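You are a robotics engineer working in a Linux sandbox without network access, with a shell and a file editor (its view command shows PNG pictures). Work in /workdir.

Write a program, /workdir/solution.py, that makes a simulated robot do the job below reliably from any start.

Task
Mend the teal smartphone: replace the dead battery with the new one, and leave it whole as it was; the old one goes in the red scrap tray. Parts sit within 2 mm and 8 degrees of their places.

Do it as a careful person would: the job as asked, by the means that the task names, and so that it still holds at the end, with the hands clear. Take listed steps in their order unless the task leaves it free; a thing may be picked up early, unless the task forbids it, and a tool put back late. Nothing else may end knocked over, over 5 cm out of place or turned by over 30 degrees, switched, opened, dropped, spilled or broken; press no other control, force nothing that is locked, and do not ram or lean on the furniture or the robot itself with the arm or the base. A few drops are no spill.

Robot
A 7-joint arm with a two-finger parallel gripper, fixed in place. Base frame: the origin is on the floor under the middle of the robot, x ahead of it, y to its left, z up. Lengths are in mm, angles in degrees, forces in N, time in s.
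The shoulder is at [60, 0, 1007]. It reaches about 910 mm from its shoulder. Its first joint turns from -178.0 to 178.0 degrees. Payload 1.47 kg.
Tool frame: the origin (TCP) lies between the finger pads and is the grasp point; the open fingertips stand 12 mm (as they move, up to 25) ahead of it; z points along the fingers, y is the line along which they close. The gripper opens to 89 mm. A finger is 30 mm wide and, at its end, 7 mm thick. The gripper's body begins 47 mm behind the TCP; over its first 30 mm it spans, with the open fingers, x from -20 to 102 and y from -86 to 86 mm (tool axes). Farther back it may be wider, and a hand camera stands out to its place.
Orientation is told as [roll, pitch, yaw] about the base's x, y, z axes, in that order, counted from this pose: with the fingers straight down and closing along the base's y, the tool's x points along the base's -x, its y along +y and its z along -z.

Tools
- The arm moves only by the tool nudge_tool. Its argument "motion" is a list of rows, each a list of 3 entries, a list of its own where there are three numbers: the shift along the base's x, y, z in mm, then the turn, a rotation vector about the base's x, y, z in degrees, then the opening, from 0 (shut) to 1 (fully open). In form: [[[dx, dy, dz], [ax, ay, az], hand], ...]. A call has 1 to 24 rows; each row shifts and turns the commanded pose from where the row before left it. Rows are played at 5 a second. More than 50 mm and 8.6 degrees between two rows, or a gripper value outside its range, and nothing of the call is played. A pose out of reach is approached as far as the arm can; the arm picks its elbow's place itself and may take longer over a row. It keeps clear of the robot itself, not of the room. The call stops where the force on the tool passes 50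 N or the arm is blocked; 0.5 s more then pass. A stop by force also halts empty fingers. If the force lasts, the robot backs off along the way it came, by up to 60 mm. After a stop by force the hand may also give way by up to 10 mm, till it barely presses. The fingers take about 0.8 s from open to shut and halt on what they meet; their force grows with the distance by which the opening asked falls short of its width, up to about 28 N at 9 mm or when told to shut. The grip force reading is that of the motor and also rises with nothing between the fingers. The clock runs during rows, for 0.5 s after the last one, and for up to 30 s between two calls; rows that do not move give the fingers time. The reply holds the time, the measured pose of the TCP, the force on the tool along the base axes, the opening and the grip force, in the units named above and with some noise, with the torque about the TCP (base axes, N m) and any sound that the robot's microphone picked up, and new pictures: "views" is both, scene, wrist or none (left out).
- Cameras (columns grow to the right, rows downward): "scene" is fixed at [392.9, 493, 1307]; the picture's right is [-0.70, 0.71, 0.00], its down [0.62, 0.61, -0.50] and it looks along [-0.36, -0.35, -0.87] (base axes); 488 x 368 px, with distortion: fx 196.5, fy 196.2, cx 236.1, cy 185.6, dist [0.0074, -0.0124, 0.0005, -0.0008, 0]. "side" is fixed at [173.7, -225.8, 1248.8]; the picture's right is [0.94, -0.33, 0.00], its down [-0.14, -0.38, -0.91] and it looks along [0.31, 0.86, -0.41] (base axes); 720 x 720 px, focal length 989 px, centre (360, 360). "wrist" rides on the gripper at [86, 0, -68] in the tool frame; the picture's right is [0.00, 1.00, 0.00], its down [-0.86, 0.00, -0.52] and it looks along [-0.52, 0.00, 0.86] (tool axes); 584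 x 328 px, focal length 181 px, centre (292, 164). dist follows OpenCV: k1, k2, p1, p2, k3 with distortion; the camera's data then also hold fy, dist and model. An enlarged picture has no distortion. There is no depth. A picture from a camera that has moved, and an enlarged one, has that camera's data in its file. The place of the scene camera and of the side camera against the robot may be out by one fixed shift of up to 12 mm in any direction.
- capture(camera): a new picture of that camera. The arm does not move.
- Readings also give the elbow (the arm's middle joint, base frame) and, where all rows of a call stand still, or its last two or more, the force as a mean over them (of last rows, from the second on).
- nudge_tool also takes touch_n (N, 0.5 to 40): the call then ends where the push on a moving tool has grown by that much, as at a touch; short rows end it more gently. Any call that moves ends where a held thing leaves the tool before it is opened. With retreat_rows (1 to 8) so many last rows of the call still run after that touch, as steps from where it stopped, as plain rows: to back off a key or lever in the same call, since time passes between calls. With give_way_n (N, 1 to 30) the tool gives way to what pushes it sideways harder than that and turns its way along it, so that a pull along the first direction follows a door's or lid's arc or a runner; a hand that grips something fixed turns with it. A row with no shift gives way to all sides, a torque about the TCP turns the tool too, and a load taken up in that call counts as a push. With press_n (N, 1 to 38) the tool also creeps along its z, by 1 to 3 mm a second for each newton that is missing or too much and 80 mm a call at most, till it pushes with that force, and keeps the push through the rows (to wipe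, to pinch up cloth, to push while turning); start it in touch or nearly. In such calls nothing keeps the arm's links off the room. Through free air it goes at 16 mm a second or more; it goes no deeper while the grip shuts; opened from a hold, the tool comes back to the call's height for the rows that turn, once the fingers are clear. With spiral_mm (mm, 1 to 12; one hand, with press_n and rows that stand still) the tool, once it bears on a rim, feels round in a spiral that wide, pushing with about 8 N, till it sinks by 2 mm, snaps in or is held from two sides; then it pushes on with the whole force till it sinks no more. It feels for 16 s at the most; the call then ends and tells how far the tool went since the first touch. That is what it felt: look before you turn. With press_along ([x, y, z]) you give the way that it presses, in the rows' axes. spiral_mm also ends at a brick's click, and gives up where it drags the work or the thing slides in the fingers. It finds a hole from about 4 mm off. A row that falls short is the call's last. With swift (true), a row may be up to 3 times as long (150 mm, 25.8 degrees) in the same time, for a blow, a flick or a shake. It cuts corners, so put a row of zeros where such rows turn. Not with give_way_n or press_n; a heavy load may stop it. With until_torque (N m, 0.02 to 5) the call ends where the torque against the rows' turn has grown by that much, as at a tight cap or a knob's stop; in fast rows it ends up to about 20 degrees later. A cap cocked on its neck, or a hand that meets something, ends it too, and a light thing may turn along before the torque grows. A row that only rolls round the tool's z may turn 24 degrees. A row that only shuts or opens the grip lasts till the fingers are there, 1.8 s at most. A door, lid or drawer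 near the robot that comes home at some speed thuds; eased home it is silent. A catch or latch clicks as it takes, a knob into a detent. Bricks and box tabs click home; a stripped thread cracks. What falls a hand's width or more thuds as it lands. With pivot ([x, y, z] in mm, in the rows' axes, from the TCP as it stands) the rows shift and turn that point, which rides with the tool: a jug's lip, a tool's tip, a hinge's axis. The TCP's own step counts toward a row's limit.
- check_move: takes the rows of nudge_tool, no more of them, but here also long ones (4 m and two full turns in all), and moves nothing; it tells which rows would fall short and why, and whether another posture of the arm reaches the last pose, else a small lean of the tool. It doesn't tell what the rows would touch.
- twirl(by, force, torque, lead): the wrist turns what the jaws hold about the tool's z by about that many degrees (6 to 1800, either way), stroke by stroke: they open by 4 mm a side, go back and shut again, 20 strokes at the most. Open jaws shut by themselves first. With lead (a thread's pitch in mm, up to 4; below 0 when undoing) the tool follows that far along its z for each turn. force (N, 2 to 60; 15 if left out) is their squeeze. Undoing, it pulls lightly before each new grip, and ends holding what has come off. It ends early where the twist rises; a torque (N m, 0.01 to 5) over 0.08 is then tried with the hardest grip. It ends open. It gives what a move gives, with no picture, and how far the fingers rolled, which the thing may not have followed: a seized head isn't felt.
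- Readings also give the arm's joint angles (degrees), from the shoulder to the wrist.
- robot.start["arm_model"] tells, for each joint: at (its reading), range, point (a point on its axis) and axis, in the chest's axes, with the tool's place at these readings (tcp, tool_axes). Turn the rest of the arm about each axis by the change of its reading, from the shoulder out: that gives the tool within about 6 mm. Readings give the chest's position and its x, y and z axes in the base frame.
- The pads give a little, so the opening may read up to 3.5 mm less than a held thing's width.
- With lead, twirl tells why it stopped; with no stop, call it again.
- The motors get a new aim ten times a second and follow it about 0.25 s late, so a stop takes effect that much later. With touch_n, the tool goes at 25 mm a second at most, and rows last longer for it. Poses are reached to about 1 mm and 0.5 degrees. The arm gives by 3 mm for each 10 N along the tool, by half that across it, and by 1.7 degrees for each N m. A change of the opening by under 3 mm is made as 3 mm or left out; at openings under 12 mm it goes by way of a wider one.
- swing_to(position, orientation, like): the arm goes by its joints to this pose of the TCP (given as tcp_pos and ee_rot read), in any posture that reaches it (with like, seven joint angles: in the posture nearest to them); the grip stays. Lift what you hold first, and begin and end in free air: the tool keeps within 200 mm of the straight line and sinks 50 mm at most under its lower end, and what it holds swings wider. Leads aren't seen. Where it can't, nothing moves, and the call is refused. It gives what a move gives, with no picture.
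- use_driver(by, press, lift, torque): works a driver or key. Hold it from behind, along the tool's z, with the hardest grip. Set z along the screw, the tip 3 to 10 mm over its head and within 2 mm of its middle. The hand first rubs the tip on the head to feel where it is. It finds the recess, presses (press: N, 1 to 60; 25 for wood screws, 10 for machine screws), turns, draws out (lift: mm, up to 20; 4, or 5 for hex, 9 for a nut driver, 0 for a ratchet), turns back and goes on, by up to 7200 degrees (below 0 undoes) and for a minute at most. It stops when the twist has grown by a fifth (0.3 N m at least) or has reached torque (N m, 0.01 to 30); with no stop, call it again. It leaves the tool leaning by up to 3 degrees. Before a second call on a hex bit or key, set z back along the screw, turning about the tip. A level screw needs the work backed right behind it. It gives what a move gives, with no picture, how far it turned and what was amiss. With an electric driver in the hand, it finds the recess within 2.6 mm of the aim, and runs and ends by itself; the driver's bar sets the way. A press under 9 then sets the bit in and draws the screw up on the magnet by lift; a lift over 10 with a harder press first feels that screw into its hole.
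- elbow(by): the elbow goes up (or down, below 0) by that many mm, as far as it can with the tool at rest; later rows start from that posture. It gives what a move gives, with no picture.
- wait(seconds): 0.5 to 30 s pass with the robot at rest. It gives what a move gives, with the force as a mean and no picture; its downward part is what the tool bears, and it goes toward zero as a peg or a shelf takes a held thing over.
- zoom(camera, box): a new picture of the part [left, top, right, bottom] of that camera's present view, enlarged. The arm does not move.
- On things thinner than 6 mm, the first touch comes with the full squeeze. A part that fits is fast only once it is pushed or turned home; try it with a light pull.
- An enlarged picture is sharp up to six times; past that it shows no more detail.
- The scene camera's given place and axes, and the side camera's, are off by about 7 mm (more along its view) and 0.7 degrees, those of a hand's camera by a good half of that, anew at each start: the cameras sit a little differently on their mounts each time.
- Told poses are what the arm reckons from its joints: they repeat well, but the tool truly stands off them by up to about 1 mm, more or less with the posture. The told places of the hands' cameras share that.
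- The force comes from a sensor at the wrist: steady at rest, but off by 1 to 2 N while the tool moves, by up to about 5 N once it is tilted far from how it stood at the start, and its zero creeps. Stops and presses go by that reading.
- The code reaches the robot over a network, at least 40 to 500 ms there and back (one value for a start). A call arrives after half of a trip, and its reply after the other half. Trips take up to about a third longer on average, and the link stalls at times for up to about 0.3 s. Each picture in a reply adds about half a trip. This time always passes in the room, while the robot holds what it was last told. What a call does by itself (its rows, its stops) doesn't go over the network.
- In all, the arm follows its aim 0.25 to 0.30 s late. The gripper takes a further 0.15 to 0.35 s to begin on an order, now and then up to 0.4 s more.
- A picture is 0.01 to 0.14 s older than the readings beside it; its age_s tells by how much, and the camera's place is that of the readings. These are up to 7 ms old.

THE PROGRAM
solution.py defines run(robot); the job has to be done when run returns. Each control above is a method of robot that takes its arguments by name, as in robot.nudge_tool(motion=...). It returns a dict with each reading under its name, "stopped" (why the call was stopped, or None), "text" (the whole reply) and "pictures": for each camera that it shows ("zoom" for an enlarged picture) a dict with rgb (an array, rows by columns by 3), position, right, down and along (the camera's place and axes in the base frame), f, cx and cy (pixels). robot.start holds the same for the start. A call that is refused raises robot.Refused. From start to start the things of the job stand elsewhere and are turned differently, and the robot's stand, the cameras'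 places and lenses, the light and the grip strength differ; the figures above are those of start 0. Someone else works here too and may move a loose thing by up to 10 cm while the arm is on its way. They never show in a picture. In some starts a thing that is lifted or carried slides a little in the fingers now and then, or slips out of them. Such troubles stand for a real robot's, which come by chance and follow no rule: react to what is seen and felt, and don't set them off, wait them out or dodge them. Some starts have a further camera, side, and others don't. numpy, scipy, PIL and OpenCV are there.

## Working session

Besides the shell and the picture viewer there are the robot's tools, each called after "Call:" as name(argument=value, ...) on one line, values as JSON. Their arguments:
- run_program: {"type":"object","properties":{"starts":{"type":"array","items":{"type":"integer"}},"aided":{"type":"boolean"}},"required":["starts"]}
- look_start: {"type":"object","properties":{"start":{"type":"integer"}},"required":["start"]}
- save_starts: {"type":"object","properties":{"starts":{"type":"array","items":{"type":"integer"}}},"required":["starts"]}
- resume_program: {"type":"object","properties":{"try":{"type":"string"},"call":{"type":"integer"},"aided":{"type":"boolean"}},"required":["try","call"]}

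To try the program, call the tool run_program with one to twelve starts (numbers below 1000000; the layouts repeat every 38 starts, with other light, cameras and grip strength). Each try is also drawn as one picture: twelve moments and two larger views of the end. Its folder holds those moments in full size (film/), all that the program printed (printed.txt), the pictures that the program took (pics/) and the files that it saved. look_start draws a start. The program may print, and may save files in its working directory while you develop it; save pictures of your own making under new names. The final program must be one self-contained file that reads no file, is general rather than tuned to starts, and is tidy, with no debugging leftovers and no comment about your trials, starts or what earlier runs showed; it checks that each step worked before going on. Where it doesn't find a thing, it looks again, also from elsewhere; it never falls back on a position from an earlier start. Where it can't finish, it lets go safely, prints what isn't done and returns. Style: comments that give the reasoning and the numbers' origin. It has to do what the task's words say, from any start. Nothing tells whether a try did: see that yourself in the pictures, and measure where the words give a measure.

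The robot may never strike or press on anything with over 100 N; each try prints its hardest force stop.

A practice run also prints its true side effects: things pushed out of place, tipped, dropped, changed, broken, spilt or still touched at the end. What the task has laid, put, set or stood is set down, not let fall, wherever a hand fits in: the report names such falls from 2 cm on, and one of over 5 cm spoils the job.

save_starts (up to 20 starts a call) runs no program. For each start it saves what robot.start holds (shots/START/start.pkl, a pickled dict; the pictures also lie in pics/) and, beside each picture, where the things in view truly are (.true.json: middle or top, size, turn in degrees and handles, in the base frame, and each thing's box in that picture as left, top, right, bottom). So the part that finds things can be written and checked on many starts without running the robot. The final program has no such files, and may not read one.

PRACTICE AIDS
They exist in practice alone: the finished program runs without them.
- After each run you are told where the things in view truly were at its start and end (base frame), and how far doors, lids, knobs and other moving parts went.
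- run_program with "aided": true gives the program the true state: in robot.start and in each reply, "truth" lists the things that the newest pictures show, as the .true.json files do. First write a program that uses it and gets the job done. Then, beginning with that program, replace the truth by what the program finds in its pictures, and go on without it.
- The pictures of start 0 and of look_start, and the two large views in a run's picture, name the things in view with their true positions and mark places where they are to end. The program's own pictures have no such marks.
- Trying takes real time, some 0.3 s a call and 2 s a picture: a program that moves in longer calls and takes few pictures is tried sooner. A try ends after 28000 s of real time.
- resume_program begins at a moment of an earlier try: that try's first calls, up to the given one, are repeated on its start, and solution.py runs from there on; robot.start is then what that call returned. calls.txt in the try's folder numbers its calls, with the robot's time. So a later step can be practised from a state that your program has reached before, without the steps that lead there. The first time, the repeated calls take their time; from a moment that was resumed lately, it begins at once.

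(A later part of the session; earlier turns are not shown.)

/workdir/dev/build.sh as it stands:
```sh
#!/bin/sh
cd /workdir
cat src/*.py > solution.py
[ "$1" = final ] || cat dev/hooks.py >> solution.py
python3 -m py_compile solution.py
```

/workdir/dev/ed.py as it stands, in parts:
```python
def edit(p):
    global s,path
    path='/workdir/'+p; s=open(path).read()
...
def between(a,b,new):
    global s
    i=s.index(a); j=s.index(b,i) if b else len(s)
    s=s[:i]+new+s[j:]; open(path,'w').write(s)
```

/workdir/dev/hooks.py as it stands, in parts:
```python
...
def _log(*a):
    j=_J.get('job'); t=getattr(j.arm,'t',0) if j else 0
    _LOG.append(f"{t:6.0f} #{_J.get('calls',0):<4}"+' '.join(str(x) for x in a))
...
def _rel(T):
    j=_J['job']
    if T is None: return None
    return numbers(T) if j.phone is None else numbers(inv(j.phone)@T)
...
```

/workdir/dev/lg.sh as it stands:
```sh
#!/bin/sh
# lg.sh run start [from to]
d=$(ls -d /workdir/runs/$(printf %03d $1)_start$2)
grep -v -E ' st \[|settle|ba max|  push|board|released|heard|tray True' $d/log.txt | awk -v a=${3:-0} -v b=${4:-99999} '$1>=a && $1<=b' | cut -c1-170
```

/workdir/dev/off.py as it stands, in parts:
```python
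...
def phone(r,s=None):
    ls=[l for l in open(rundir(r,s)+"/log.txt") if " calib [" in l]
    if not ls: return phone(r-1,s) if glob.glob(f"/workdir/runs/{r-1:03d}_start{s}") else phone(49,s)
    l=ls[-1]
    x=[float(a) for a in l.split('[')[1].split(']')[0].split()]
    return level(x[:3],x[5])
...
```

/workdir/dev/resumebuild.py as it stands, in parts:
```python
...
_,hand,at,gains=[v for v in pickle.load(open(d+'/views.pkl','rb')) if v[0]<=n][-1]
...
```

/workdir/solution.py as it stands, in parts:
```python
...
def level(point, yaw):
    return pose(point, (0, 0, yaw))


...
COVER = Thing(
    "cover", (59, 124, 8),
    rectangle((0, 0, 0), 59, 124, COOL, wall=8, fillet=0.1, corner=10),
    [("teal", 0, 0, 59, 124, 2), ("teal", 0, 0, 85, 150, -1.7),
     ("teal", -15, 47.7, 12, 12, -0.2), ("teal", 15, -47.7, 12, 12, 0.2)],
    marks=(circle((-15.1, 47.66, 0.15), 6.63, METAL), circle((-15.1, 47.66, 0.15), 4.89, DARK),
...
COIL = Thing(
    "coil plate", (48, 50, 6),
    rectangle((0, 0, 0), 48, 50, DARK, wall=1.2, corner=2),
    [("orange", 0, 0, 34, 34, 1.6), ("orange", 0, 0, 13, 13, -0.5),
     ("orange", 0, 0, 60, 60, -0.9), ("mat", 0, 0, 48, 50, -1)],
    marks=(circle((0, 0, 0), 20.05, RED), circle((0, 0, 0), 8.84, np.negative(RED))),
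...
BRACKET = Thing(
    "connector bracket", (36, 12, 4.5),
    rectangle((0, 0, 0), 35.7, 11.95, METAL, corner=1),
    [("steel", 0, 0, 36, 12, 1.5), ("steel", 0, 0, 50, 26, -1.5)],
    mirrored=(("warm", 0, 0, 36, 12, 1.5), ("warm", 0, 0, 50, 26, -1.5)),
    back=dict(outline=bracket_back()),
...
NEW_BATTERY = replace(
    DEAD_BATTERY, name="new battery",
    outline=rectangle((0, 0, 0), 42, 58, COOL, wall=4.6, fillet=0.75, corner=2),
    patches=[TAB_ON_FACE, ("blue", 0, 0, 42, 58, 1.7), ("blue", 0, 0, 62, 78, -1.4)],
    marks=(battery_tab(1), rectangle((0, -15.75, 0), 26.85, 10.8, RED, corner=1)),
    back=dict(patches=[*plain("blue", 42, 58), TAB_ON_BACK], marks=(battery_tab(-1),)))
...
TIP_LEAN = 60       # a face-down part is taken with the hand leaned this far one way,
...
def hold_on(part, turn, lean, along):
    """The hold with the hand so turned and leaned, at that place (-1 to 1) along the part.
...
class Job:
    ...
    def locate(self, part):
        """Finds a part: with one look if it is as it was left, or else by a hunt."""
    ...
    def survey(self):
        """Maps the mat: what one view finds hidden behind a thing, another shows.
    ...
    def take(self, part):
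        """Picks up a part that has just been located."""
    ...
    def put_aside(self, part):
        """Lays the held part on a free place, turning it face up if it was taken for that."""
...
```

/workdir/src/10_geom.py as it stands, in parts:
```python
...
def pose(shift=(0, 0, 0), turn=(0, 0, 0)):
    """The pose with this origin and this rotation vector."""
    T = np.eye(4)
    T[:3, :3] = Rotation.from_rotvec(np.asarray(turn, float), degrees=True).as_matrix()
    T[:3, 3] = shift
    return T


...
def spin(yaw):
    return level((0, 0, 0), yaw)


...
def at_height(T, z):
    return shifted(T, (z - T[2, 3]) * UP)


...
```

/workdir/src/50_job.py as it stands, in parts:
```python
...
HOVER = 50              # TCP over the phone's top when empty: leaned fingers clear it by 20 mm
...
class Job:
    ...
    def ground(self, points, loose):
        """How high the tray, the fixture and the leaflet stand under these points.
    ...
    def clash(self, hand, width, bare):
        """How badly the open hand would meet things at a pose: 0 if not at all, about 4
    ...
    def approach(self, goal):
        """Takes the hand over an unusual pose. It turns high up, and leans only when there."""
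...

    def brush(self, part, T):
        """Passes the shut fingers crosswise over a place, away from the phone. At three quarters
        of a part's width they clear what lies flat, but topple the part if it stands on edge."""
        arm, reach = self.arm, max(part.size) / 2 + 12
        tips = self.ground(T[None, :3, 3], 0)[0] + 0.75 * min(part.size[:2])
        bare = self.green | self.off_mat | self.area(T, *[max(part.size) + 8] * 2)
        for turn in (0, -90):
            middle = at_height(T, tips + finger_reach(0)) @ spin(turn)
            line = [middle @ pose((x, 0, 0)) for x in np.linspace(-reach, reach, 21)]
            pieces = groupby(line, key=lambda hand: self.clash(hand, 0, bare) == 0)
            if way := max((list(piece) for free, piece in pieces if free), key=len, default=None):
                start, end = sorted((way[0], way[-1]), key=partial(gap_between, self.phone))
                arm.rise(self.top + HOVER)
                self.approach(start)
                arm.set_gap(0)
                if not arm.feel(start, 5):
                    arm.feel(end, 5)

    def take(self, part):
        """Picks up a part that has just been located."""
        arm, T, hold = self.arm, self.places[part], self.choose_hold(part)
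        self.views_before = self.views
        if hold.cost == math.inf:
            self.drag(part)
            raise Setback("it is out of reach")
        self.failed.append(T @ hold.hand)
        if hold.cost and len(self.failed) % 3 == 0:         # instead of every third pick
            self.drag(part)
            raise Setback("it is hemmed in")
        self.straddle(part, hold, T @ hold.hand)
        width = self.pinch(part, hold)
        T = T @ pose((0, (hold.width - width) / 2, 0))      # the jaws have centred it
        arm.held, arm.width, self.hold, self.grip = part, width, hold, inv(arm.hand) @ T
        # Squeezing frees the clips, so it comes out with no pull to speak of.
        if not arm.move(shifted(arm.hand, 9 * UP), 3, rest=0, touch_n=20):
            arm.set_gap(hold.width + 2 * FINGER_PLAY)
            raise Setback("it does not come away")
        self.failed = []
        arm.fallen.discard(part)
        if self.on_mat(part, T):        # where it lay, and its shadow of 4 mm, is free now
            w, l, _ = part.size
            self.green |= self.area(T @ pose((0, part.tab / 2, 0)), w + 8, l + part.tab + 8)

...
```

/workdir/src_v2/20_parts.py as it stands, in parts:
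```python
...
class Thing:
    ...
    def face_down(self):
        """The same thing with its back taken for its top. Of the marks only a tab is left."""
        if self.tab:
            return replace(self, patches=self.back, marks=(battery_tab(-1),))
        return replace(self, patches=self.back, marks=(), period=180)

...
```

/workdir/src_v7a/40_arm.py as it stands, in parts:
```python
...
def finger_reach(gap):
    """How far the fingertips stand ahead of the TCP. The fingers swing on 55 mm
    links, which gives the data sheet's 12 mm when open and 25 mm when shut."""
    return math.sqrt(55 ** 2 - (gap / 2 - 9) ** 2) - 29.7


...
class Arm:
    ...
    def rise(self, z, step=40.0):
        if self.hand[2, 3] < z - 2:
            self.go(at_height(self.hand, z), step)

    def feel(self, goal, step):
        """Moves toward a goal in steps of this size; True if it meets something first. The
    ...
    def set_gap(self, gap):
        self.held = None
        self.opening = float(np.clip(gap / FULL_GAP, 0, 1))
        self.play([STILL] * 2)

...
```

```bash
cd /workdir && cat > dev/stand.py <<'EOF'

# ===== practice only: stand a part on its edge, as a slip may leave it =====
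import random
_E={'done':False}
def _stand(self,part,rng):
    global TIP_TURN,tipping_holds
    keep=TIP_TURN,tipping_holds,Job.locate,Job.on_mat,Job.free_spot
    turns={BRACKET:(0,180),NEW_BATTERY:rng.choice(((90,270),(90,270),(180,180))),COIL:(0,180),COVER:(180,0)}[part]
    self.survey(); self.locate(part)
    TIP_TURN=90; tipping_holds=lambda p:[replace(hold_on(p,t,TIP_LEAN,-1),cost=-40) for t in turns]
    self.face_down.add(part)
    try:
        self.take(part)
        Job.locate=lambda s,p:s.places[p]; Job.on_mat=lambda *a:True
        near=self.phone@level((rng.choice((-1,1))*rng.uniform(55,90),rng.uniform(-70,20),0),rng.uniform(-180,180))
        Job.free_spot=lambda s,p,n,h:keep[4](s,p,near,h[:1])
        self.put_aside(part)
    finally:
        TIP_TURN,tipping_holds,Job.locate,Job.on_mat,Job.free_spot=keep
        self.face_down.discard(part)
    _log('STOOD',part.name,_rel(self.places[part]).round()); _BRIEF.append(f'[stood {part.name} {turns}]')
_install=Job.install
def _in(self,part):
    rng=random.Random(str(self.robot.start['joint angles'])+SEED)
    if part is rng.choice((BRACKET,BRACKET,BRACKET,NEW_BATTERY,NEW_BATTERY,COIL)) and not _E['done']:
        _stand(self,part,rng); _E['done']=True
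    _install(self,part)
Job.install=_in
_persist=Job.persist
def _ps(self,what,*a):
    if _E['done'] and what!='stand clear': return True
    return _persist(self,what,*a)
Job.persist=_ps
EOF
cat > dev/standbuild.sh <<'EOF'
#!/bin/sh
cd /workdir
cat src/*.py dev/hooks.py > solution.py
echo "SEED='$1'" >> solution.py
cat dev/stand.py >> solution.py
python3 -m py_compile solution.py
EOF
sh dev/standbuild.sh a
```

```text
(no output)
```

Call:
run_program(starts=[712,713,714,715,716,717,718,719], aided=true)

```text
start 712: the program ran to its end; ended at 763 s after 476 calls; force stops 0; side effects: none; picture: runs/068_start712/film.png
truly, at the start (base frame, mm): new battery middle [405.0, 392.0, 754.0], turned 75.0 degrees; smartphone cover middle [460.0, 545.0, 775.0], turned 45.0 degrees; red scrap tray top [307.0, 477.0, 744.0], turned 45.0 degrees; scrap tray middle [307.0, 477.0, 752.0], turned 45.0 degrees; battery rest middle [411.0, 390.0, 746.0], turned 75.0 degrees; door lever middle [-165.0, 502.0, 1021.0], turned to -0.0 degrees (shut 0.0, open 40.0); smartphone leaflet middle [251.0, 707.0, 873.0], turned 41.0 degrees
truly, at the end (base frame, mm): new battery middle [463.0, 541.0, 773.0], turned 45.0 degrees; coil plate middle [468.0, 537.0, 774.0], turned 45.0 degrees; connector bracket middle [440.0, 564.0, 775.0], turned 45.0 degrees; smartphone cover middle [542.0, 423.0, 744.0], turned -45.0 degrees; dead battery middle [308.0, 478.0, 746.0], turned -45.0 degrees; red scrap tray top [308.0, 477.0, 744.0], turned 45.0 degrees; scrap tray middle [308.0, 477.0, 752.0], turned 45.0 degrees; battery rest middle [411.0, 390.0, 746.0], turned 75.0 degrees; smartphone leaflet middle [251.0, 707.0, 873.0], turned 41.0 degrees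; polishing cloth middle [688.0, 795.0, 758.0], its own corners [[743.0, 783.0, 741.0], [731.0, 862.0, 751.0], [561.0, 791.0, 741.0], [702.0, 734.0, 741.0]], 24% lying open
truly, parts that move: door lever turns from 0 (shut) to 40 (open) degrees: -0 at the start, -0 to -0 on the way, -0 at the end
it slipped out of the fingers | [stood coil plate (0, 180)] cpu 93

start 713: the program crashed; ended at 1945 s after 498 calls; force stops 0; side effects: none; picture: runs/068_start713/film.png
truly, at the start (base frame, mm): new battery middle [452.0, 354.0, 754.0], turned 12.0 degrees; smartphone cover middle [460.0, 545.0, 775.0], turned 45.0 degrees; red scrap tray top [343.0, 494.0, 744.0], turned -52.0 degrees; battery rest middle [454.0, 348.0, 746.0], turned 12.0 degrees
truly, at the end (base frame, mm): new battery middle [609.0, 587.0, 775.0], turned -75.0 degrees; coil plate middle [437.0, 438.0, 743.0], turned 45.0 degrees; connector bracket middle [493.0, 619.0, 742.0], turned -45.0 degrees; smartphone cover middle [355.0, 339.0, 744.0], turned 45.0 degrees; dead battery middle [347.0, 496.0, 746.0], turned -52.0 degrees; red scrap tray top [343.0, 494.0, 744.0], turned -52.0 degrees; scrap tray middle [343.0, 494.0, 752.0], turned -52.0 degrees; battery rest middle [454.0, 348.0, 746.0], turned 12.0 degrees; smartphone leaflet middle [289.0, 724.0, 873.0], turned 49.0 degrees; polishing cloth middle [688.0, 795.0, 758.0], its own corners [[743.0, 783.0, 741.0], [731.0, 862.0, 751.0], [561.0, 791.0, 741.0], [702.0, 734.0, 741.0]], 24% lying open
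truly, parts that move: door lever turns from 0 (shut) to 40 (open) degrees: -0 at the start, -0 to -0 on the way, -0 at the end
[stood new battery (180, 180)] | it may be standing on its edge | it is not to be seen cpu 1141
Traceback (most recent call last):
  File "solution.py", line 1751, in run
    try: _run(_Proxy(robot))
         ~~~~^^^^^^^^^^^^^^^
  File "solution.py", line 1661, in run
    if not job.persist(*step):
           ~~~~~~~~~~~^^^^^^^
  File "solution.py", line 1808, in _ps
    return _persist(self,what,*a)
  File "solution.py", line 1625, in persist
    step(*parts)
    ~~~~^^^^^^^^
  File "solution.py", line 1803, in _in
    _install(self,part)
    ~~~~~~~~^^^^^^^^^^^
  File "solution.py", line 1567, in install
    self.locate(part)
    ~~~~~~~~~~~^^^^^^
  File "solution.py", line 1153, in locate
    T, _, look, *_ = self.hunt(part)
                     ~~~~~~~~~^^^^^^
  File "solution.py", line 1131, in hunt
    if seen := self.sight(part, guess):
               ~~~~~~~~~~^^^^^^^^^^^^^
  File "solution.py", line 1773, in _s
    if getattr(self.arm,'t',0)>_J.setdefault('t0',getattr(self.arm,'t',0))+1700: raise RuntimeError('practice time cut')
                                                                                 ^^^^^^^^^^^^^^^^^^^^^^^^^^^^^^^^^^^^^^^
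RuntimeError: practice time cut

start 714: the program ran to its end; ended at 655 s after 451 calls; force stops 0; side effects: none; picture: runs/068_start714/film.png
truly, at the start (base frame, mm): new battery middle [454.0, 386.0, 754.0], turned 45.0 degrees; smartphone cover middle [460.0, 545.0, 775.0], turned 45.0 degrees; red scrap tray top [336.0, 484.0, 744.0], turned -24.0 degrees; door lever middle [-165.0, 502.0, 1021.0], turned to -0.0 degrees (shut 0.0, open 40.0); scrap tray middle [336.0, 484.0, 752.0], turned -24.0 degrees; smartphone leaflet middle [288.0, 730.0, 873.0], turned 47.0 degrees; battery rest middle [458.0, 381.0, 746.0], turned 45.0 degrees
truly, at the end (base frame, mm): new battery middle [463.0, 541.0, 773.0], turned 45.0 degrees; coil plate middle [468.0, 537.0, 774.0], turned -135.0 degrees; connector bracket middle [440.0, 564.0, 775.0], turned 45.0 degrees; smartphone cover middle [383.0, 328.0, 744.0], turned 45.0 degrees; dead battery middle [337.0, 487.0, 746.0], turned -25.0 degrees; red scrap tray top [336.0, 484.0, 744.0], turned -24.0 degrees; scrap tray middle [336.0, 484.0, 752.0], turned -24.0 degrees; smartphone leaflet middle [288.0, 730.0, 873.0], turned 47.0 degrees; battery rest middle [458.0, 381.0, 746.0], turned 45.0 degrees; polishing cloth middle [688.0, 795.0, 758.0], its own corners [[743.0, 783.0, 741.0], [731.0, 862.0, 751.0], [561.0, 791.0, 741.0], [702.0, 734.0, 741.0]], 24% lying open
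truly, parts that move: door lever turns from 0 (shut) to 40 (open) degrees: -0 at the start, -0 to -0 on the way, -0 at the end
[stood coil plate (0, 180)] cpu 58

start 715: the program ran to its end; ended at 967 s after 605 calls; force stops 0; side effects: none; picture: runs/068_start715/film.png
truly, at the start (base frame, mm): new battery middle [450.0, 380.0, 754.0], turned 13.0 degrees; smartphone cover middle [495.0, 509.0, 775.0], turned 45.0 degrees; red scrap tray top [343.0, 442.0, 744.0], turned 45.0 degrees; battery rest middle [452.0, 373.0, 746.0], turned 13.0 degrees; scrap tray middle [343.0, 442.0, 752.0], turned 45.0 degrees
truly, at the end (base frame, mm): new battery middle [498.0, 505.0, 773.0], turned 45.0 degrees; coil plate middle [437.0, 269.0, 743.0], turned 45.0 degrees; connector bracket middle [476.0, 528.0, 775.0], turned 45.0 degrees; smartphone cover middle [582.0, 391.0, 744.0], turned -45.0 degrees; dead battery middle [344.0, 443.0, 746.0], turned -45.0 degrees; red scrap tray top [343.0, 442.0, 744.0], turned 45.0 degrees; scrap tray middle [343.0, 442.0, 752.0], turned 45.0 degrees; battery rest middle [452.0, 373.0, 746.0], turned 13.0 degrees; smartphone leaflet middle [349.0, 730.0, 873.0], turned 49.0 degrees; polishing cloth middle [723.0, 760.0, 758.0], its own corners [[779.0, 748.0, 741.0], [766.0, 827.0, 751.0], [596.0, 755.0, 741.0], [738.0, 699.0, 741.0]], 24% lying open
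the fingers do not get down beside it | it is hemmed in | something is in the fingers' way | it is hemmed in | [stood connector bracket (0, 180)] | it slipped out of the fingers cpu 103

start 716: the program ran to its end; ended at 630 s after 448 calls; force stops 0; side effects: none; picture: runs/068_start716/film.png
truly, at the start (base frame, mm): new battery middle [253.0, 413.0, 754.0], turned 28.0 degrees; smartphone cover middle [283.0, 580.0, 775.0], turned 45.0 degrees; red scrap tray top [131.0, 513.0, 744.0], turned 45.0 degrees; door lever middle [-342.0, 538.0, 1021.0], turned to -0.0 degrees (shut 0.0, open 40.0); scrap tray middle [131.0, 513.0, 752.0], turned 45.0 degrees; smartphone leaflet middle [132.0, 807.0, 873.0], turned 45.0 degrees
truly, at the end (base frame, mm): new battery middle [286.0, 576.0, 773.0], turned 45.0 degrees; coil plate middle [291.0, 571.0, 774.0], turned -135.0 degrees; connector bracket middle [264.0, 599.0, 775.0], turned 45.0 degrees; smartphone cover middle [427.0, 594.0, 744.0], turned 45.0 degrees; dead battery middle [132.0, 514.0, 746.0], turned -45.0 degrees; red scrap tray top [131.0, 513.0, 744.0], turned 45.0 degrees; scrap tray middle [131.0, 513.0, 752.0], turned 45.0 degrees; battery rest middle [256.0, 407.0, 746.0], turned 28.0 degrees; smartphone leaflet middle [132.0, 807.0, 873.0], turned 45.0 degrees; polishing cloth middle [511.0, 831.0, 758.0], its own corners [[567.0, 819.0, 741.0], [554.0, 898.0, 751.0], [384.0, 826.0, 741.0], [526.0, 770.0, 741.0]], 24% lying open
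truly, parts that move: door lever turns from 0 (shut) to 40 (open) degrees: -0 at the start, -0 to -0 on the way, -0 at the end
[stood coil plate (0, 180)] cpu 59

start 717: the program ran to its end; ended at 945 s after 578 calls; force stops 0; side effects: none; picture: runs/068_start717/film.png
truly, at the start (base frame, mm): new battery middle [462.0, 378.0, 754.0], turned 69.0 degrees; smartphone cover middle [460.0, 545.0, 775.0], turned 45.0 degrees; red scrap tray top [353.0, 487.0, 744.0], turned -54.0 degrees; door lever middle [-165.0, 502.0, 1021.0], turned to -0.0 degrees (shut 0.0, open 40.0); scrap tray middle [353.0, 487.0, 752.0], turned -54.0 degrees; battery rest middle [468.0, 375.0, 746.0], turned 69.0 degrees
truly, at the end (base frame, mm): new battery middle [463.0, 541.0, 773.0], turned 45.0 degrees; coil plate middle [250.0, 449.0, 743.0], turned -45.0 degrees; connector bracket middle [572.0, 460.0, 742.0], turned -118.0 degrees; smartphone cover middle [377.0, 321.0, 744.0], turned 45.0 degrees; dead battery middle [355.0, 488.0, 746.0], turned -54.0 degrees; red scrap tray top [353.0, 487.0, 744.0], turned -54.0 degrees; scrap tray middle [353.0, 487.0, 752.0], turned -54.0 degrees; battery rest middle [468.0, 375.0, 746.0], turned 69.0 degrees; smartphone leaflet middle [315.0, 769.0, 873.0], turned 51.0 degrees; polishing cloth middle [688.0, 795.0, 758.0], its own corners [[743.0, 783.0, 741.0], [731.0, 862.0, 751.0], [561.0, 791.0, 741.0], [702.0, 734.0, 741.0]], 24% lying open
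truly, parts that move: door lever turns from 0 (shut) to 40 (open) degrees: -0 at the start, -0 to -0 on the way, -0 at the end
it slipped out of the fingers | something is in the fingers' way | it is hemmed in | something is in the fingers' way | it is hemmed in | it slipped out of the fingers | something is in the fingers' way | it is hemmed in | something is in the fingers' way | Not done: refit the connector bracket; refit the coil plate; refit the cover; see that the dead battery is still in the tray cpu 105

start 718: the program crashed; ended at 1941 s after 549 calls; force stops 0; side effects: none; picture: runs/068_start718/film.png
truly, at the start (base frame, mm): new battery middle [414.0, 383.0, 754.0], turned 35.0 degrees; smartphone cover middle [389.0, 545.0, 775.0], turned 45.0 degrees; red scrap tray top [237.0, 477.0, 744.0], turned 45.0 degrees; scrap tray middle [237.0, 477.0, 752.0], turned 45.0 degrees; battery rest middle [417.0, 378.0, 746.0], turned 35.0 degrees; smartphone leaflet middle [236.0, 771.0, 873.0], turned 44.0 degrees; door lever middle [-236.0, 502.0, 1021.0], turned to -0.0 degrees (shut 0.0, open 40.0)
truly, at the end (base frame, mm): new battery middle [516.0, 604.0, 761.0], turned 122.0 degrees; coil plate middle [527.0, 497.0, 743.0], turned 45.0 degrees; connector bracket middle [423.0, 619.0, 742.0], turned -45.0 degrees; smartphone cover middle [317.0, 350.0, 744.0], turned 45.0 degrees; dead battery middle [238.0, 478.0, 746.0], turned -45.0 degrees; red scrap tray top [237.0, 477.0, 744.0], turned 45.0 degrees; scrap tray middle [237.0, 477.0, 752.0], turned 45.0 degrees; battery rest middle [417.0, 381.0, 746.0], turned 34.0 degrees; door lever middle [-236.0, 502.0, 1021.0], turned to -0.0 degrees (shut 0.0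, open 40.0); smartphone leaflet middle [236.0, 771.0, 873.0], turned 44.0 degrees
truly, parts that move: door lever turns from 0 (shut) to 40 (open) degrees: -0 at the start, -0 to -0 on the way, -0 at the end
[stood new battery (90, 270)] | it may be standing on its edge | it is not to be seen cpu 1070
Traceback (most recent call last):
  File "solution.py", line 1751, in run
    try: _run(_Proxy(robot))
         ~~~~^^^^^^^^^^^^^^^
  File "solution.py", line 1661, in run
    if not job.persist(*step):
           ~~~~~~~~~~~^^^^^^^
  File "solution.py", line 1808, in _ps
    return _persist(self,what,*a)
  File "solution.py", line 1625, in persist
    step(*parts)
    ~~~~^^^^^^^^
  File "solution.py", line 1803, in _in
    _install(self,part)
    ~~~~~~~~^^^^^^^^^^^
  File "solution.py", line 1567, in install
    self.locate(part)
    ~~~~~~~~~~~^^^^^^
  File "solution.py", line 1153, in locate
    T, _, look, *_ = self.hunt(part)
                     ~~~~~~~~~^^^^^^
  File "solution.py", line 1131, in hunt
    if seen := self.sight(part, guess):
               ~~~~~~~~~~^^^^^^^^^^^^^
  File "solution.py", line 1773, in _s
    if getattr(self.arm,'t',0)>_J.setdefault('t0',getattr(self.arm,'t',0))+1700: raise RuntimeError('practice time cut')
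                                                                                 ^^^^^^^^^^^^^^^^^^^^^^^^^^^^^^^^^^^^^^^
RuntimeError: practice time cut

start 719: the program crashed; ended at 1968 s after 777 calls; force stops 0; side effects: none; picture: runs/068_start719/film.png
truly, at the start (base frame, mm): new battery middle [381.0, 323.0, 754.0], turned 45.0 degrees; smartphone cover middle [424.0, 438.0, 775.0], turned 45.0 degrees; red scrap tray top [272.0, 371.0, 744.0], turned 45.0 degrees; battery rest middle [385.0, 319.0, 746.0], turned 45.0 degrees
truly, at the end (base frame, mm): new battery middle [428.0, 435.0, 773.0], turned 45.0 degrees; coil plate middle [493.0, 523.0, 743.0], turned 45.0 degrees; connector bracket middle [523.0, 380.0, 746.0], turned -106.0 degrees; smartphone cover middle [572.0, 448.0, 744.0], turned 45.0 degrees; dead battery middle [273.0, 371.0, 746.0], turned -45.0 degrees; red scrap tray top [272.0, 371.0, 744.0], turned 45.0 degrees; battery rest middle [385.0, 319.0, 746.0], turned 45.0 degrees; scrap tray middle [272.0, 371.0, 752.0], turned 45.0 degrees; smartphone leaflet middle [259.0, 639.0, 873.0], turned 43.0 degrees; polishing cloth middle [652.0, 689.0, 758.0], its own corners [[708.0, 677.0, 741.0], [695.0, 756.0, 751.0], [525.0, 685.0, 741.0], [667.0, 628.0, 741.0]], 24% lying open
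truly, parts that move: door lever turns from 0 (shut) to 40 (open) degrees: -0 at the start, -0 to -0 on the way, -0 at the end
the fingers do not close on it | [stood connector bracket (0, 180)] | it may be standing on its edge | it is not to be seen | the fingers do not close on it | it is hemmed in cpu 653
Traceback (most recent call last):
  File "solution.py", line 1751, in run
    try: _run(_Proxy(robot))
         ~~~~^^^^^^^^^^^^^^^
  File "solution.py", line 1661, in run
    if not job.persist(*step):
           ~~~~~~~~~~~^^^^^^^
  File "solution.py", line 1808, in _ps
    return _persist(self,what,*a)
  File "solution.py", line 1625, in persist
    step(*parts)
    ~~~~^^^^^^^^
  File "solution.py", line 1803, in _in
    _install(self,part)
    ~~~~~~~~^^^^^^^^^^^
  File "solution.py", line 1567, in install
    self.locate(part)
    ~~~~~~~~~~~^^^^^^
  File "solution.py", line 1153, in locate
    T, _, look, *_ = self.hunt(part)
                     ~~~~~~~~~^^^^^^
  File "solution.py", line 1131, in hunt
    if seen := self.sight(part, guess):
               ~~~~~~~~~~^^^^^^^^^^^^^
  File "solution.py", line 1773, in _s
    if getattr(self.arm,'t',0)>_J.setdefault('t0',getattr(self.arm,'t',0))+1700: raise RuntimeError('practice time cut')
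                                                                                 ^^^^^^^^^^^^^^^^^^^^^^^^^^^^^^^^^^^^^^^
RuntimeError: practice time cut
```

```bash
cd /workdir && for s in 713 718 719; do echo == $s; sh dev/lg.sh 68 $s | sed -n '/STOOD/,/standing on its edge/p' | grep -v "none at" | cut -c1-150| head -30; done
```

```text
== 713
   314 #203 STOOD new battery [116. -64. -34.   0.   0.  60.]
   372 #223 sight new battery [ 154.3  -94.    -2.1  -20.7   41.2 -138.2] q0.27 m0.24 DOWN n 354 T[135, -77, -4] y-120 t90
   392 #227 sight new battery [153.5 -93.3 -18.    0.7  15.4  43.3] q0.29 m0.30 DOWN n 354 T[135, -77, -4] y-120 t90
   444 #235 sight new battery [ 159.9  -85.7  -24.5   -6.6   20.3 -112.3] q0.34 m0.28 DOWN n 354 T[135, -77, -4] y-120 t90
   466 #239 sight new battery [158.1 -67.4 -19.3  46.  -20.6 100.1] q0.24 m0.25 DOWN n 295 T[135, -77, -4] y-120 t90
   530 #251 sight new battery [157.3 -79.1 -11.5  10.2 -13.5  80.8] q0.23 m0.25 DOWN n 355 T[135, -77, -4] y-120 t90
   790 #292 BRUSHED [140. -78. -35.]
   790 #292 BRUSHED [166. -92. -35.]
   790 #292 BRUSHED [114. -64. -11.]
   790 #292 >> Setback (fit the new battery): it may be standing on its edge
== 718
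   291 #205 STOOD new battery [116. -64. -34.   0.   0.  60.]
   320 #219 sight new battery [ 125.8  -46.6  -15.2   37.8   11.  -106.6] q0.25 m0.22 DOWN n 356 T[133, -48, -18] y77 t90
   345 #224 sight new battery [132.5 -41.8 -17.5  -5.6  16.5  66.8] q0.21 m0.24 DOWN n 355 T[133, -48, -18] y77 t90
   374 #228 sight new battery [129.1 -42.8 -15.9  -3.9  10.2  62.7] q0.22 m0.26 DOWN n 353 T[133, -48, -18] y77 t90
   405 #233 sight new battery [123.  -57.  -26.5   7.3 -21.1  63.7] q0.30 m0.31 DOWN n 338 T[133, -48, -18] y77 t90
   773 #310 sight new battery [128.7 -46.4  -1.6 -29.1  44.4  55.1] q0.22 m0.26 DOWN n 359 T[133, -48, -18] y77 t90
   936 #340   brush to [ 81.  -44.   17.1   0.    0.   -0. ] at [ 80.5 -44.8  16.9] touch False F [-0.1  0.  -0.3]
   937 #341   brush to [ 89.2 -44.   17.1   0.    0.   -0. ] at [ 90.3 -44.1  16.9] touch False F [-0.2  0.1 -0.1]
   937 #341 BRUSHED [122. -44. -35.]
   946 #348   brush to [ 55.  -30.   17.1   0.    0.   -0. ] at [ 55.1 -29.4  17.4] touch False F [ 0.1  0.1 -0.1]
   948 #349   brush to [ 83.7 -30.   17.1   0.    0.   -0. ] at [ 83.5 -30.6  17.5] touch False F [ 0.   0.2 -0.4]
   948 #349 BRUSHED [ 96. -30. -11.]
   948 #349 BRUSHED [148. -58. -35.]
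   948 #349 >> Setback (fit the new battery): it may be standing on its edge
== 719
   506 #307 STOOD connector bracket [  36. -124.  -34.    0.    0.   30.]
   600 #337 sight connector bracket [  5.1 -27.8  -0.2  -0.    0.   -0.1] q0.56 m0.52  n 409 T[28, -112, -33] y-151 t90
   622 #341 sight connector bracket [-199.1  -19.     8.9   33.4   23.1    6.5] q0.21 m0.30  n 115 T[28, -112, -33] y-151 t90
   644 #346 sight connector bracket [-195.9    2.7  -21.4  -17.5   38.    19.6] q0.36 m0.37  n 105 T[28, -112, -33] y-151 t90
   711 #363 sight connector bracket [-13.1  67.1 -12.6   0.   -0.    0.1] q0.47 m0.48  n 196 T[28, -112, -33] y-151 t90
   738 #369 sight connector bracket [ 10.8 -27.9   9.6  -0.    0.    0.1] q0.42 m0.45  n 285 T[28, -112, -33] y-151 t90
   763 #375 sight connector bracket [ 12.4  67.2 -12.7   0.   -0.    0.2] q0.43 m0.46  n 298 T[28, -112, -33] y-151 t90
   801 #385 sight connector bracket [-210.7   24.    -8.2  -44.5  -38.2   85.2] q0.39 m0.38  n 179 T[28, -112, -33] y-151 t90
   855 #403 sight connector bracket [-200.7  109.2   -3.6  -31.6  -32.     5.7] q0.29 m0.34  n 153 T[28, -112, -33] y-151 t90
   886 #411 sight connector bracket [-212.6   96.9  -13.    51.3    8.6  100.5] q0.22 m0.29  n 205 T[28, -112, -33] y-151 t90
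   903 #415 sight connector bracket [-258.8  116.6   -3.4   -8.6   -9.7   89.1] q0.32 m0.34  n 59 T[28, -112, -33] y-151 t90
   945 #429   brush to [  21.  -112.    -5.4    0.     0.     0. ] at [  21.2 -112.1   -2.7] touch True F [ 0.5 -0.7  1.1]
   961 #438   brush to [  30.  -112.    -5.4    0.     0.   -90. ] at [  30.7 -112.1   -2.9] touch True F [ 0.8 -0.3  1.3]
   961 #438 BRUSHED [  30. -112.  -35.]
   974 #445   brush to [  20.  -156.    -5.4    0.     0.     0. ] at [  19.6 -156.4   -4.8] touch False F [ 0.5 -0.8  1.2]
   977 #446   brush to [  71.  -156.    -5.4    0.     0.     0. ] at [  71.5 -155.6   -5.5] touch False F [ 0.4 -0.2  0.9]
   992 #454   brush to [  50.  -129.    -5.4    0.     0.   -90. ] at [  50.1 -129.4   -5.4] touch False F [ 0.4 -0.5  0.9]
   994 #455   brush to [  50.  -168.    -5.4    0.     0.   -90. ] at [  50.2 -168.8   -5.5] touch False F [ 0.3 -0.7  1.1]
   994 #455 BRUSHED [  50. -156.  -35.]
  1010 #464   brush to [  44.  -102.    -5.4    0.     0.     0. ] at [  44.1 -102.    -2.6] touch True F [ 0.3 -0.9  1.3]
  1027 #473   brush to [  14.  -111.    -5.4    0.     0.   -90. ] at [  13.9 -111.5   -2.8] touch True F [ 0.4 -1.1  2. ]
  1027 #473 BRUSHED [  14. -102.  -19.]
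  1027 #473 >> Setback (refit the connector bracket): it may be standing on its edge
```

```bash
cd /workdir && for s in 715 717; do echo == $s; sh dev/lg.sh 68 $s | sed -n '/Done: fit the new/,$p' | grep -v "none at\|shut" | cut -c1-150| head -60; done;  sh dev/lg.sh 68 715 | grep -B8 -m1 "do not get down" | cut -c1-150
```

```text
== 715
   365 #248 >> Done: fit the new battery
   379 #258 measure connector bracket [ 76.6   3.1 -34.5   0.   -0.  -90.1] q1.00 n 2 T[76, 4, -37] y-89 t0
   379 #259 HOLD connector bracket turn 0 [-18.  60.] cost -40.0 slope 60
   400 #272 >> Setback (refit the connector bracket): the fingers do not get down beside it
   418 #284 measure connector bracket [ 76.4   3.5 -34.5   0.   -0.  -90. ] q1.00 n 2 T[76, 4, -37] y-89 t0
   418 #285 HOLD connector bracket turn 0 [-18.  60.] cost -40.0 slope 60
   439 #298 >> Setback (refit the connector bracket): the fingers do not get down beside it
   459 #310 measure connector bracket [ 76.3   2.5 -34.5   0.   -0.  -90.1] q1.00 n 2 T[76, 4, -37] y-89 t0
   459 #311 HOLD connector bracket turn 0 [-18.  60.] cost -40.0 slope 60
   477 #320 DRAG from [  76.7    2.    -6.2   14.4  -35.2 -131.2] to [ 64.  -19.6  -6.2] F [-0.4 -0.3  0.7]
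   479 #321 DRAG end [  64.4  -18.1   -6.3   15.3  -34.9 -131.4] F [-0.7  1.7  4.1] True
   479 #321 >> Setback (refit the connector bracket): it is hemmed in
   498 #333 measure connector bracket [ 76.3   2.5 -34.5   0.   -0.  -90.1] q0.00 n 2 T[65, -12, -37] y-90 t0
   510 #338 sight connector bracket [ 65.3 -11.8 -34.1  -0.    0.   89.6] q1.00 m0.75  n 233 T[65, -12, -37] y-90 t0
   518 #340 measure connector bracket [ 65.4 -12.4 -34.5   0.   -0.  -90.7] q1.00 n 2 T[65, -12, -37] y-90 t0
   518 #341 HOLD connector bracket turn 0 [-18.  60.] cost -40.0 slope 60
   534 #349 >> Setback (refit the connector bracket): something is in the fingers' way
   553 #361 measure connector bracket [ 65.6 -12.4 -34.5   0.   -0.  -90.9] q1.00 n 2 T[65, -12, -37] y-90 t0
   553 #362 HOLD connector bracket turn 0 [-18.  60.] cost -40.0 slope 60
   569 #370 >> Setback (refit the connector bracket): something is in the fingers' way
   588 #382 measure connector bracket [ 65.6 -12.6 -34.5   0.   -0.  -90.9] q1.00 n 2 T[65, -12, -37] y-90 t0
   588 #383 HOLD connector bracket turn 0 [-18.  60.] cost -40.0 slope 60
   606 #392 DRAG from [  66.5  -12.7   -6.3   14.2  -35.3 -131.3] to [ 59.8 -36.8  -6.3] F [-0.2  0.   0.4]
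   608 #393 DRAG end [  59.7  -36.5   -6.3   14.4  -35.2 -131.3] F [-1.6  1.3  3.4] True
   608 #393 >> Setback (refit the connector bracket): it is hemmed in
   628 #405 measure connector bracket [ 62.2 -12.5 -34.5   0.   -0.  -91.7] q0.32 n 2 T[61, -29, -37] y-91 t0
   640 #410 sight connector bracket [ 61.3 -29.4 -34.3   0.    0.   88.7] q0.99 m0.75  n 238 T[61, -29, -37] y-91 t0
   648 #412 measure connector bracket [ 61.6 -30.1 -34.5   0.   -0.  -91.6] q1.00 n 2 T[61, -29, -37] y-91 t0
   663 #423 picked connector bracket [-0.01  0.18  0.22  0.    0.17 -0.1 ] 36.1
   663 #423 spot for connector bracket [-136.  -152.   -34.5    0.     0.     0. ]
   668 #426 grip connector bracket [ 0.09  0.44  0.04  0.22  0.16 -0.17] (0.79, 0.84, 31, 0.08) 36.1
   677 #431 STOOD connector bracket [-136. -152.  -35.    0.    0.    0.]
   691 #443 measure connector bracket [-135.8 -153.   -34.5    0.    -0.    -0.3] q1.00 n 2 T[-136, -152, -37] y0 t0
   704 #452 picked connector bracket [-0.08 -0.02  0.01 -0.1  -0.09 -0.05] 36.1
   708 #454 STOP stopped in row 10: the held thing left the tool; the commanded pose is now the measured one
   709 #455 >> Setback (refit the connector bracket): it slipped out of the fingers
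   741 #471 sight connector bracket [-62.3 -33.3 -34.8  -2.7   2.  103.9] q0.95 m0.90 DOWN n 320 T[-63, -33, -37] y-76 t180
   750 #473 measure connector bracket [-62.  -33.9 -34.5   0.   -0.  -76.6] q0.92 n 2 T[-63, -33, -37] y-76 t180
   750 #474 HOLD connector bracket turn 0 [ -8. -15.] cost 4.2 slope 15
   768 #485 straddle [ 0.3  -0.02 -1.28 -0.11  0.27  0.1 ] F [ 0.   0.5 -0.2]
   772 #488 picked connector bracket [ 0.58 -0.7   0.94  0.01 -0.29 -0.03] 36.1
   772 #488 spot for connector bracket [-212.   -36.   -34.5    0.     0.   -45. ]
   801 #504 sight connector bracket [-212.3  -36.1  -34.    -2.3   -4.3  -44. ] q0.95 m0.90 DOWN n 238 T[-213, -36, -37] y-45 t180
   810 #506 measure connector bracket [-212.1  -36.5  -34.5    0.    -0.   -45.2] q1.00 n 2 T[-213, -36, -37] y-45 t180
   810 #507 HOLD connector bracket turn 90 [-28.  60.] cost -4.0 slope 60
   837 #524 straddle [ 0.01 -1.18 -0.88 -0.2  -0.12 -0.08] F [-0.1  0.5  0.2]
   842 #527 picked connector bracket [ 0.1  -0.08  1.56  0.01  0.2   0.14] 12.1
   842 #527 spot for connector bracket [-216.   -44.   -34.5    0.     0.   -45. ]
   880 #542 sight connector bracket [-213.9  -46.   -33.4   -0.    -0.   -45.2] q1.00 m0.75  n 234 T[-214, -47, -37] y-45 t0
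   890 #544 measure connector bracket [-213.4  -46.6  -34.5    0.    -0.   -45.7] q1.00 n 2 T[-214, -47, -37] y-45 t0
   912 #564 picked connector bracket [-0.31  0.27 -0.69  0.3  -0.26  0.17] 36.1
   920 #569 grip connector bracket [-0.26  0.22 -0.83  0.25 -0.27  0.09] (0.79, 0.82, 31, 0.16) 36.1
   952 #594 measure connector bracket [ 0.7 26.6 -1.8 -0.  -0.  -0.3] q0.92 n 2 T[0, 27, -4] y0 t0
   962 #601 touch 0.1 F [ 0.24 -0.11  0.69]
   962 #601 >> Done: refit the connector bracket
   967 #605 >> Done: stand clear
== 717
   388 #274 >> Done: fit the new battery
   402 #284 measure connector bracket [  81.1  -99.6  -34.5   -0.     0.  -150. ] q1.00 n 2 T[80, -99, -37] y-150 t0
   402 #285 HOLD connector bracket turn 0 [-18.  60.] cost -40.0 slope 60
   416 #293 >> Setback (refit the connector bracket): something is in the fingers' way
   437 #305 measure connector bracket [  81.   -99.   -34.4   -0.     0.  -149.9] q1.00 n 2 T[80, -99, -37] y-150 t0
   437 #306 HOLD connector bracket turn 0 [-18.  60.] cost -40.0 slope 60
   453 #314 >> Setback (refit the connector bracket): something is in the fingers' way
   474 #326 measure connector bracket [  81.   -99.3  -34.4   -0.     0.1 -150. ] q1.00 n 2 T[80, -99, -37] y-150 t0
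   474 #327 HOLD connector bracket turn 0 [-18.  60.] cost -40.0 slope 60
   491 #336 DRAG from [ 81.2 -98.8  -6.2 -14.5 -34.9 131.1] to [ 56.2 -98.8  -6.2] F [ 0.2 -0.3  0.7]
   494 #337 DRAG end [ 57.4 -99.3  -6.5 -14.9 -35.5 131.3] F [1.9 1.1 4.2] True
   494 #337 >> Setback (refit the connector bracket): it is hemmed in
   518 #351 measure connector bracket [  81.   -99.3  -34.4   -0.     0.1 -150. ] q0.00 n 2 T[64, -98, -37] y-151 t0
   532 #356 sight connector bracket [ 64.4 -99.  -34.8  -0.    0.   29.3] q0.99 m0.75  n 237 T[64, -98, -37] y-151 t0
   540 #358 measure connector bracket [  64.5  -98.8  -34.5   -0.     0.  -150.6] q1.00 n 2 T[64, -98, -37] y-151 t0
   540 #359 HOLD connector bracket turn 0 [-18.  60.] cost -40.0 slope 60
   555 #367 >> Setback (refit the connector bracket): something is in the fingers' way
   576 #379 measure connector bracket [  64.6  -98.9  -34.5   -0.     0.  -150.6] q1.00 n 2 T[64, -98, -37] y-151 t0
   576 #380 HOLD connector bracket turn 0 [-18.  60.] cost -40.0 slope 60
   591 #388 >> Setback (refit the connector bracket): something is in the fingers' way
   612 #400 measure connector bracket [  64.7  -99.1  -34.4   -0.     0.  -150.8] q1.00 n 2 T[64, -98, -37] y-151 t0
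   612 #401 HOLD connector bracket turn 90 [-22.   0.] cost 4.5 slope 0
   629 #410 DRAG from [  46.1 -118.1  -10.4    0.2   -0.1  135. ] to [  21.1 -118.1  -10.4] F [ 0.6 -0.2  0.3]
   632 #411 DRAG end [  21.9 -118.7  -10.4   -0.3   -0.3  135. ] F [2.  0.8 3.5] True
   632 #411 >> Setback (refit the connector bracket): it is hemmed in
   654 #424 measure connector bracket [  64.8  -99.4  -34.4   -0.     0.  -150.1] q0.08 n 2 T[43, -98, -37] y-150 t0
   667 #429 sight connector bracket [ 43.4 -98.5 -34.2   0.   -0.   30.3] q1.00 m0.75  n 254 T[43, -98, -37] y-150 t0
   674 #431 measure connector bracket [  43.4  -98.4  -34.5   -0.     0.  -149.7] q1.00 n 2 T[43, -98, -37] y-150 t0
   691 #445 picked connector bracket [-0.71  0.22 -0.17  0.09 -0.09  0.16] 36.0
   691 #445 spot for connector bracket [ -12.  -140.   -34.5   -0.    -0.  -165. ]
   694 #447 STOP stopped in row 4: the held thing left the tool; the commanded pose is now the measured one
   695 #448 >> Setback (refit the connector bracket): it slipped out of the fingers
   727 #463 sight connector bracket [   6.5 -126.8  -35.3    0.     0.    19. ] q0.99 m0.74  n 246 T[6, -126, -37] y-161 t0
   739 #466 measure connector bracket [   6.6 -126.9  -34.5   -0.     0.  -161. ] q1.00 n 2 T[6, -126, -37] y-161 t0
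   739 #467 HOLD connector bracket turn 0 [-18.  60.] cost -40.0 slope 60
   755 #475 >> Setback (refit the connector bracket): something is in the fingers' way
   777 #488 measure connector bracket [   6.7 -127.   -34.5   -0.     0.  -161.1] q1.00 n 2 T[6, -126, -37] y-161 t0
   777 #489 HOLD connector bracket turn 0 [-18.  60.] cost -40.0 slope 60
   793 #498 >> Setback (refit the connector bracket): something is in the fingers' way
   815 #511 measure connector bracket [   6.6 -127.1  -34.4   -0.     0.  -160.9] q1.00 n 2 T[6, -126, -37] y-161 t0
   815 #512 HOLD connector bracket turn 0 [-18.  60.] cost -40.0 slope 60
   834 #520 DRAG from [   6.  -126.9  -10.4   -0.    -0.2   -0.1] to [  23.6 -144.5  -10.4] F [ 0.8 -0.5  1. ]
   836 #521 DRAG end [  24.2 -144.7  -10.5    0.3    0.2   -0.1] F [-0.1  0.   3.1] True
   836 #521 >> Setback (refit the connector bracket): it is hemmed in
   852 #532 measure connector bracket [   6.6 -127.1  -34.4   -0.     0.  -160.9] q0.00 n 2 T[20, -140, -37] y-163 t0
   867 #537 sight connector bracket [  19.9 -139.6  -35.1    0.     0.    17.2] q1.00 m0.75  n 252 T[20, -140, -37] y-163 t0
   880 #540 measure connector bracket [  20.  -140.   -34.5    0.     0.  -163. ] q1.00 n 2 T[20, -140, -37] y-163 t0
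   880 #541 HOLD connector bracket turn 0 [-18.  60.] cost -40.0 slope 60
   896 #550 >> Setback (refit the connector bracket): something is in the fingers' way
   918 #563 measure connector bracket [  20.1 -139.9  -34.5    0.     0.  -162.8] q1.00 n 2 T[20, -140, -37] y-163 t0
   918 #564 HOLD connector bracket turn 0 [-18.  60.] cost -40.0 slope 60
   933 #572 >> Setback (refit the connector bracket): something is in the fingers' way
   933 #572 >> Not done: refit the connector bracket; refit the coil plate; refit the cover; see that the dead battery is still in the tray
   945 #578 >> Done: stand clear
   319 #211   shut 0 42.0 [-0.17  0.08 -0.11]
   321 #212 picked new battery [-0.15 -0.49  0.11 -0.05 -0.04 -0.04] 42.0
   325 #217 grip new battery [-0.46 -0.69 -0.08  0.08 -0.34  0.49] [0.87] 42.0
   355 #241 measure new battery [ -0.3 -12.7  -3.6  -0.   -0.    0.1] q0.88 n 2 T[0, -6, -6] y0 t0
   365 #248 touch 0.33 F [-0.22 -0.4   0.7 ]
   365 #248 >> Done: fit the new battery
   379 #258 measure connector bracket [ 76.6   3.1 -34.5   0.   -0.  -90.1] q1.00 n 2 T[76, 4, -37] y-89 t0
   379 #259 HOLD connector bracket turn 0 [-18.  60.] cost -40.0 slope 60
   400 #272 >> Setback (refit the connector bracket): the fingers do not get down beside it
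```

```bash
cd /workdir && python3 - <<'EOF'
exec(open('/workdir/dev/ed.py').read())
edit('src/50_job.py')
between('    def brush(self, part, T):','    def take(self, part):','''    def brush(self, part, T):
        """Passes the shut fingers crosswise over a place, away from the phone. At three quarters
        of a part's width they clear what lies flat, but topple the part if it stands on edge."""
        arm, reach = self.arm, max(part.size) / 2 + 12      # half of it, and of the shut fingers
        tips = self.ground(T[None, :3, 3], 0)[0] + 0.75 * min(part.size[:2])
        for turn in (0, -90):
            middle = at_height(T, tips + finger_reach(0)) @ spin(turn)
            line = [middle @ pose((x, 0, 0)) for x in np.linspace(-reach, reach, 21)]
            pieces = groupby(line, key=lambda hand: self.clash(hand, 0, self.green | True) == 0)
            if way := max((list(piece) for free, piece in pieces if free), key=len, default=None):
                start, end = sorted((way[0], way[-1]), key=partial(gap_between, self.phone))
                arm.rise(self.top + HOVER)
                self.approach(start)
                arm.set_gap(0)
                arm.feel(start, 5)          # if they come down on it, the pads draw it over
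                arm.feel(at_height(end, arm.hand[2, 3]), 5)

''')
EOF
python3 dev/resumebuild.py 68 719 307 7 1 36,-124,-34
```

```text
(no output)
```

Call:
resume_program(try="068_start719", call=307, aided=true)

```text
start 719: the program ran to its end; ended at 1358 s after 353 calls; force stops 0; side effects: none; picture: runs/069_start719/film.png
truly, at the start (base frame, mm): new battery middle [381.0, 323.0, 754.0], turned 45.0 degrees; smartphone cover middle [424.0, 438.0, 775.0], turned 45.0 degrees; red scrap tray top [272.0, 371.0, 744.0], turned 45.0 degrees; battery rest middle [385.0, 319.0, 746.0], turned 45.0 degrees
truly, at the end (base frame, mm): new battery middle [428.0, 435.0, 773.0], turned 45.0 degrees; coil plate middle [493.0, 523.0, 743.0], turned 45.0 degrees; connector bracket middle [405.0, 458.0, 775.0], turned -135.0 degrees; smartphone cover middle [572.0, 448.0, 744.0], turned 45.0 degrees; dead battery middle [274.0, 372.0, 746.0], turned -45.0 degrees; red scrap tray top [272.0, 371.0, 744.0], turned 45.0 degrees; scrap tray middle [272.0, 371.0, 752.0], turned 45.0 degrees; battery rest middle [385.0, 319.0, 746.0], turned 45.0 degrees; smartphone leaflet middle [259.0, 639.0, 873.0], turned 43.0 degrees; polishing cloth middle [652.0, 689.0, 758.0], its own corners [[708.0, 677.0, 741.0], [695.0, 756.0, 751.0], [525.0, 685.0, 741.0], [667.0, 628.0, 741.0]], 24% lying open
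truly, parts that move: door lever turns from 0 (shut) to 40 (open) degrees: -0 at the start, -0 to -0 on the way, -0 at the end
it may be standing on its edge | it slipped out of the fingers cpu 234
```

```bash
cd /workdir && python3 dev/resumebuild.py 52 6 117 4 1 31,-25,-34
```

```text
(no output)
```

Call:
resume_program(try="052_start6", call=117, aided=true)

```text
start 6: the program ran to its end; ended at 776 s after 244 calls; force stops 0; side effects: none; picture: runs/070_start6/film.png
truly, at the start (base frame, mm): new battery middle [277.0, 387.0, 754.0], turned 62.0 degrees; smartphone cover middle [283.0, 580.0, 775.0], turned 45.0 degrees; red scrap tray top [131.0, 513.0, 744.0], turned 45.0 degrees; scrap tray middle [131.0, 513.0, 752.0], turned 45.0 degrees; door lever middle [-342.0, 538.0, 1021.0], turned to -0.0 degrees (shut 0.0, open 40.0); smartphone leaflet middle [81.0, 741.0, 873.0], turned 44.0 degrees; battery rest middle [283.0, 384.0, 746.0], turned 62.0 degrees
truly, at the end (base frame, mm): new battery middle [277.0, 387.0, 754.0], turned 62.0 degrees; coil plate middle [237.0, 479.0, 743.0], turned 45.0 degrees; connector bracket middle [404.0, 510.0, 742.0], turned -90.0 degrees; smartphone cover middle [427.0, 594.0, 744.0], turned 45.0 degrees; dead battery middle [286.0, 576.0, 773.0], turned 45.0 degrees; red scrap tray top [131.0, 513.0, 744.0], turned 45.0 degrees; scrap tray middle [131.0, 513.0, 752.0], turned 45.0 degrees; smartphone leaflet middle [81.0, 741.0, 873.0], turned 44.0 degrees; battery rest middle [283.0, 384.0, 746.0], turned 62.0 degrees; polishing cloth middle [511.0, 831.0, 758.0], its own corners [[567.0, 819.0, 741.0], [554.0, 898.0, 751.0], [384.0, 826.0, 741.0], [526.0, 770.0, 741.0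]], 24% lying open
truly, parts that move: door lever turns from 0 (shut) to 40 (open) degrees: -0 at the start, -0 to -0 on the way, -0 at the end
it may be standing on its edge | the fingers do not get down beside it cpu 206
```

```bash
cd /workdir && python3 dev/resumebuild.py 52 13 115 4 1 -29,28,-34
```

```text
(no output)
```

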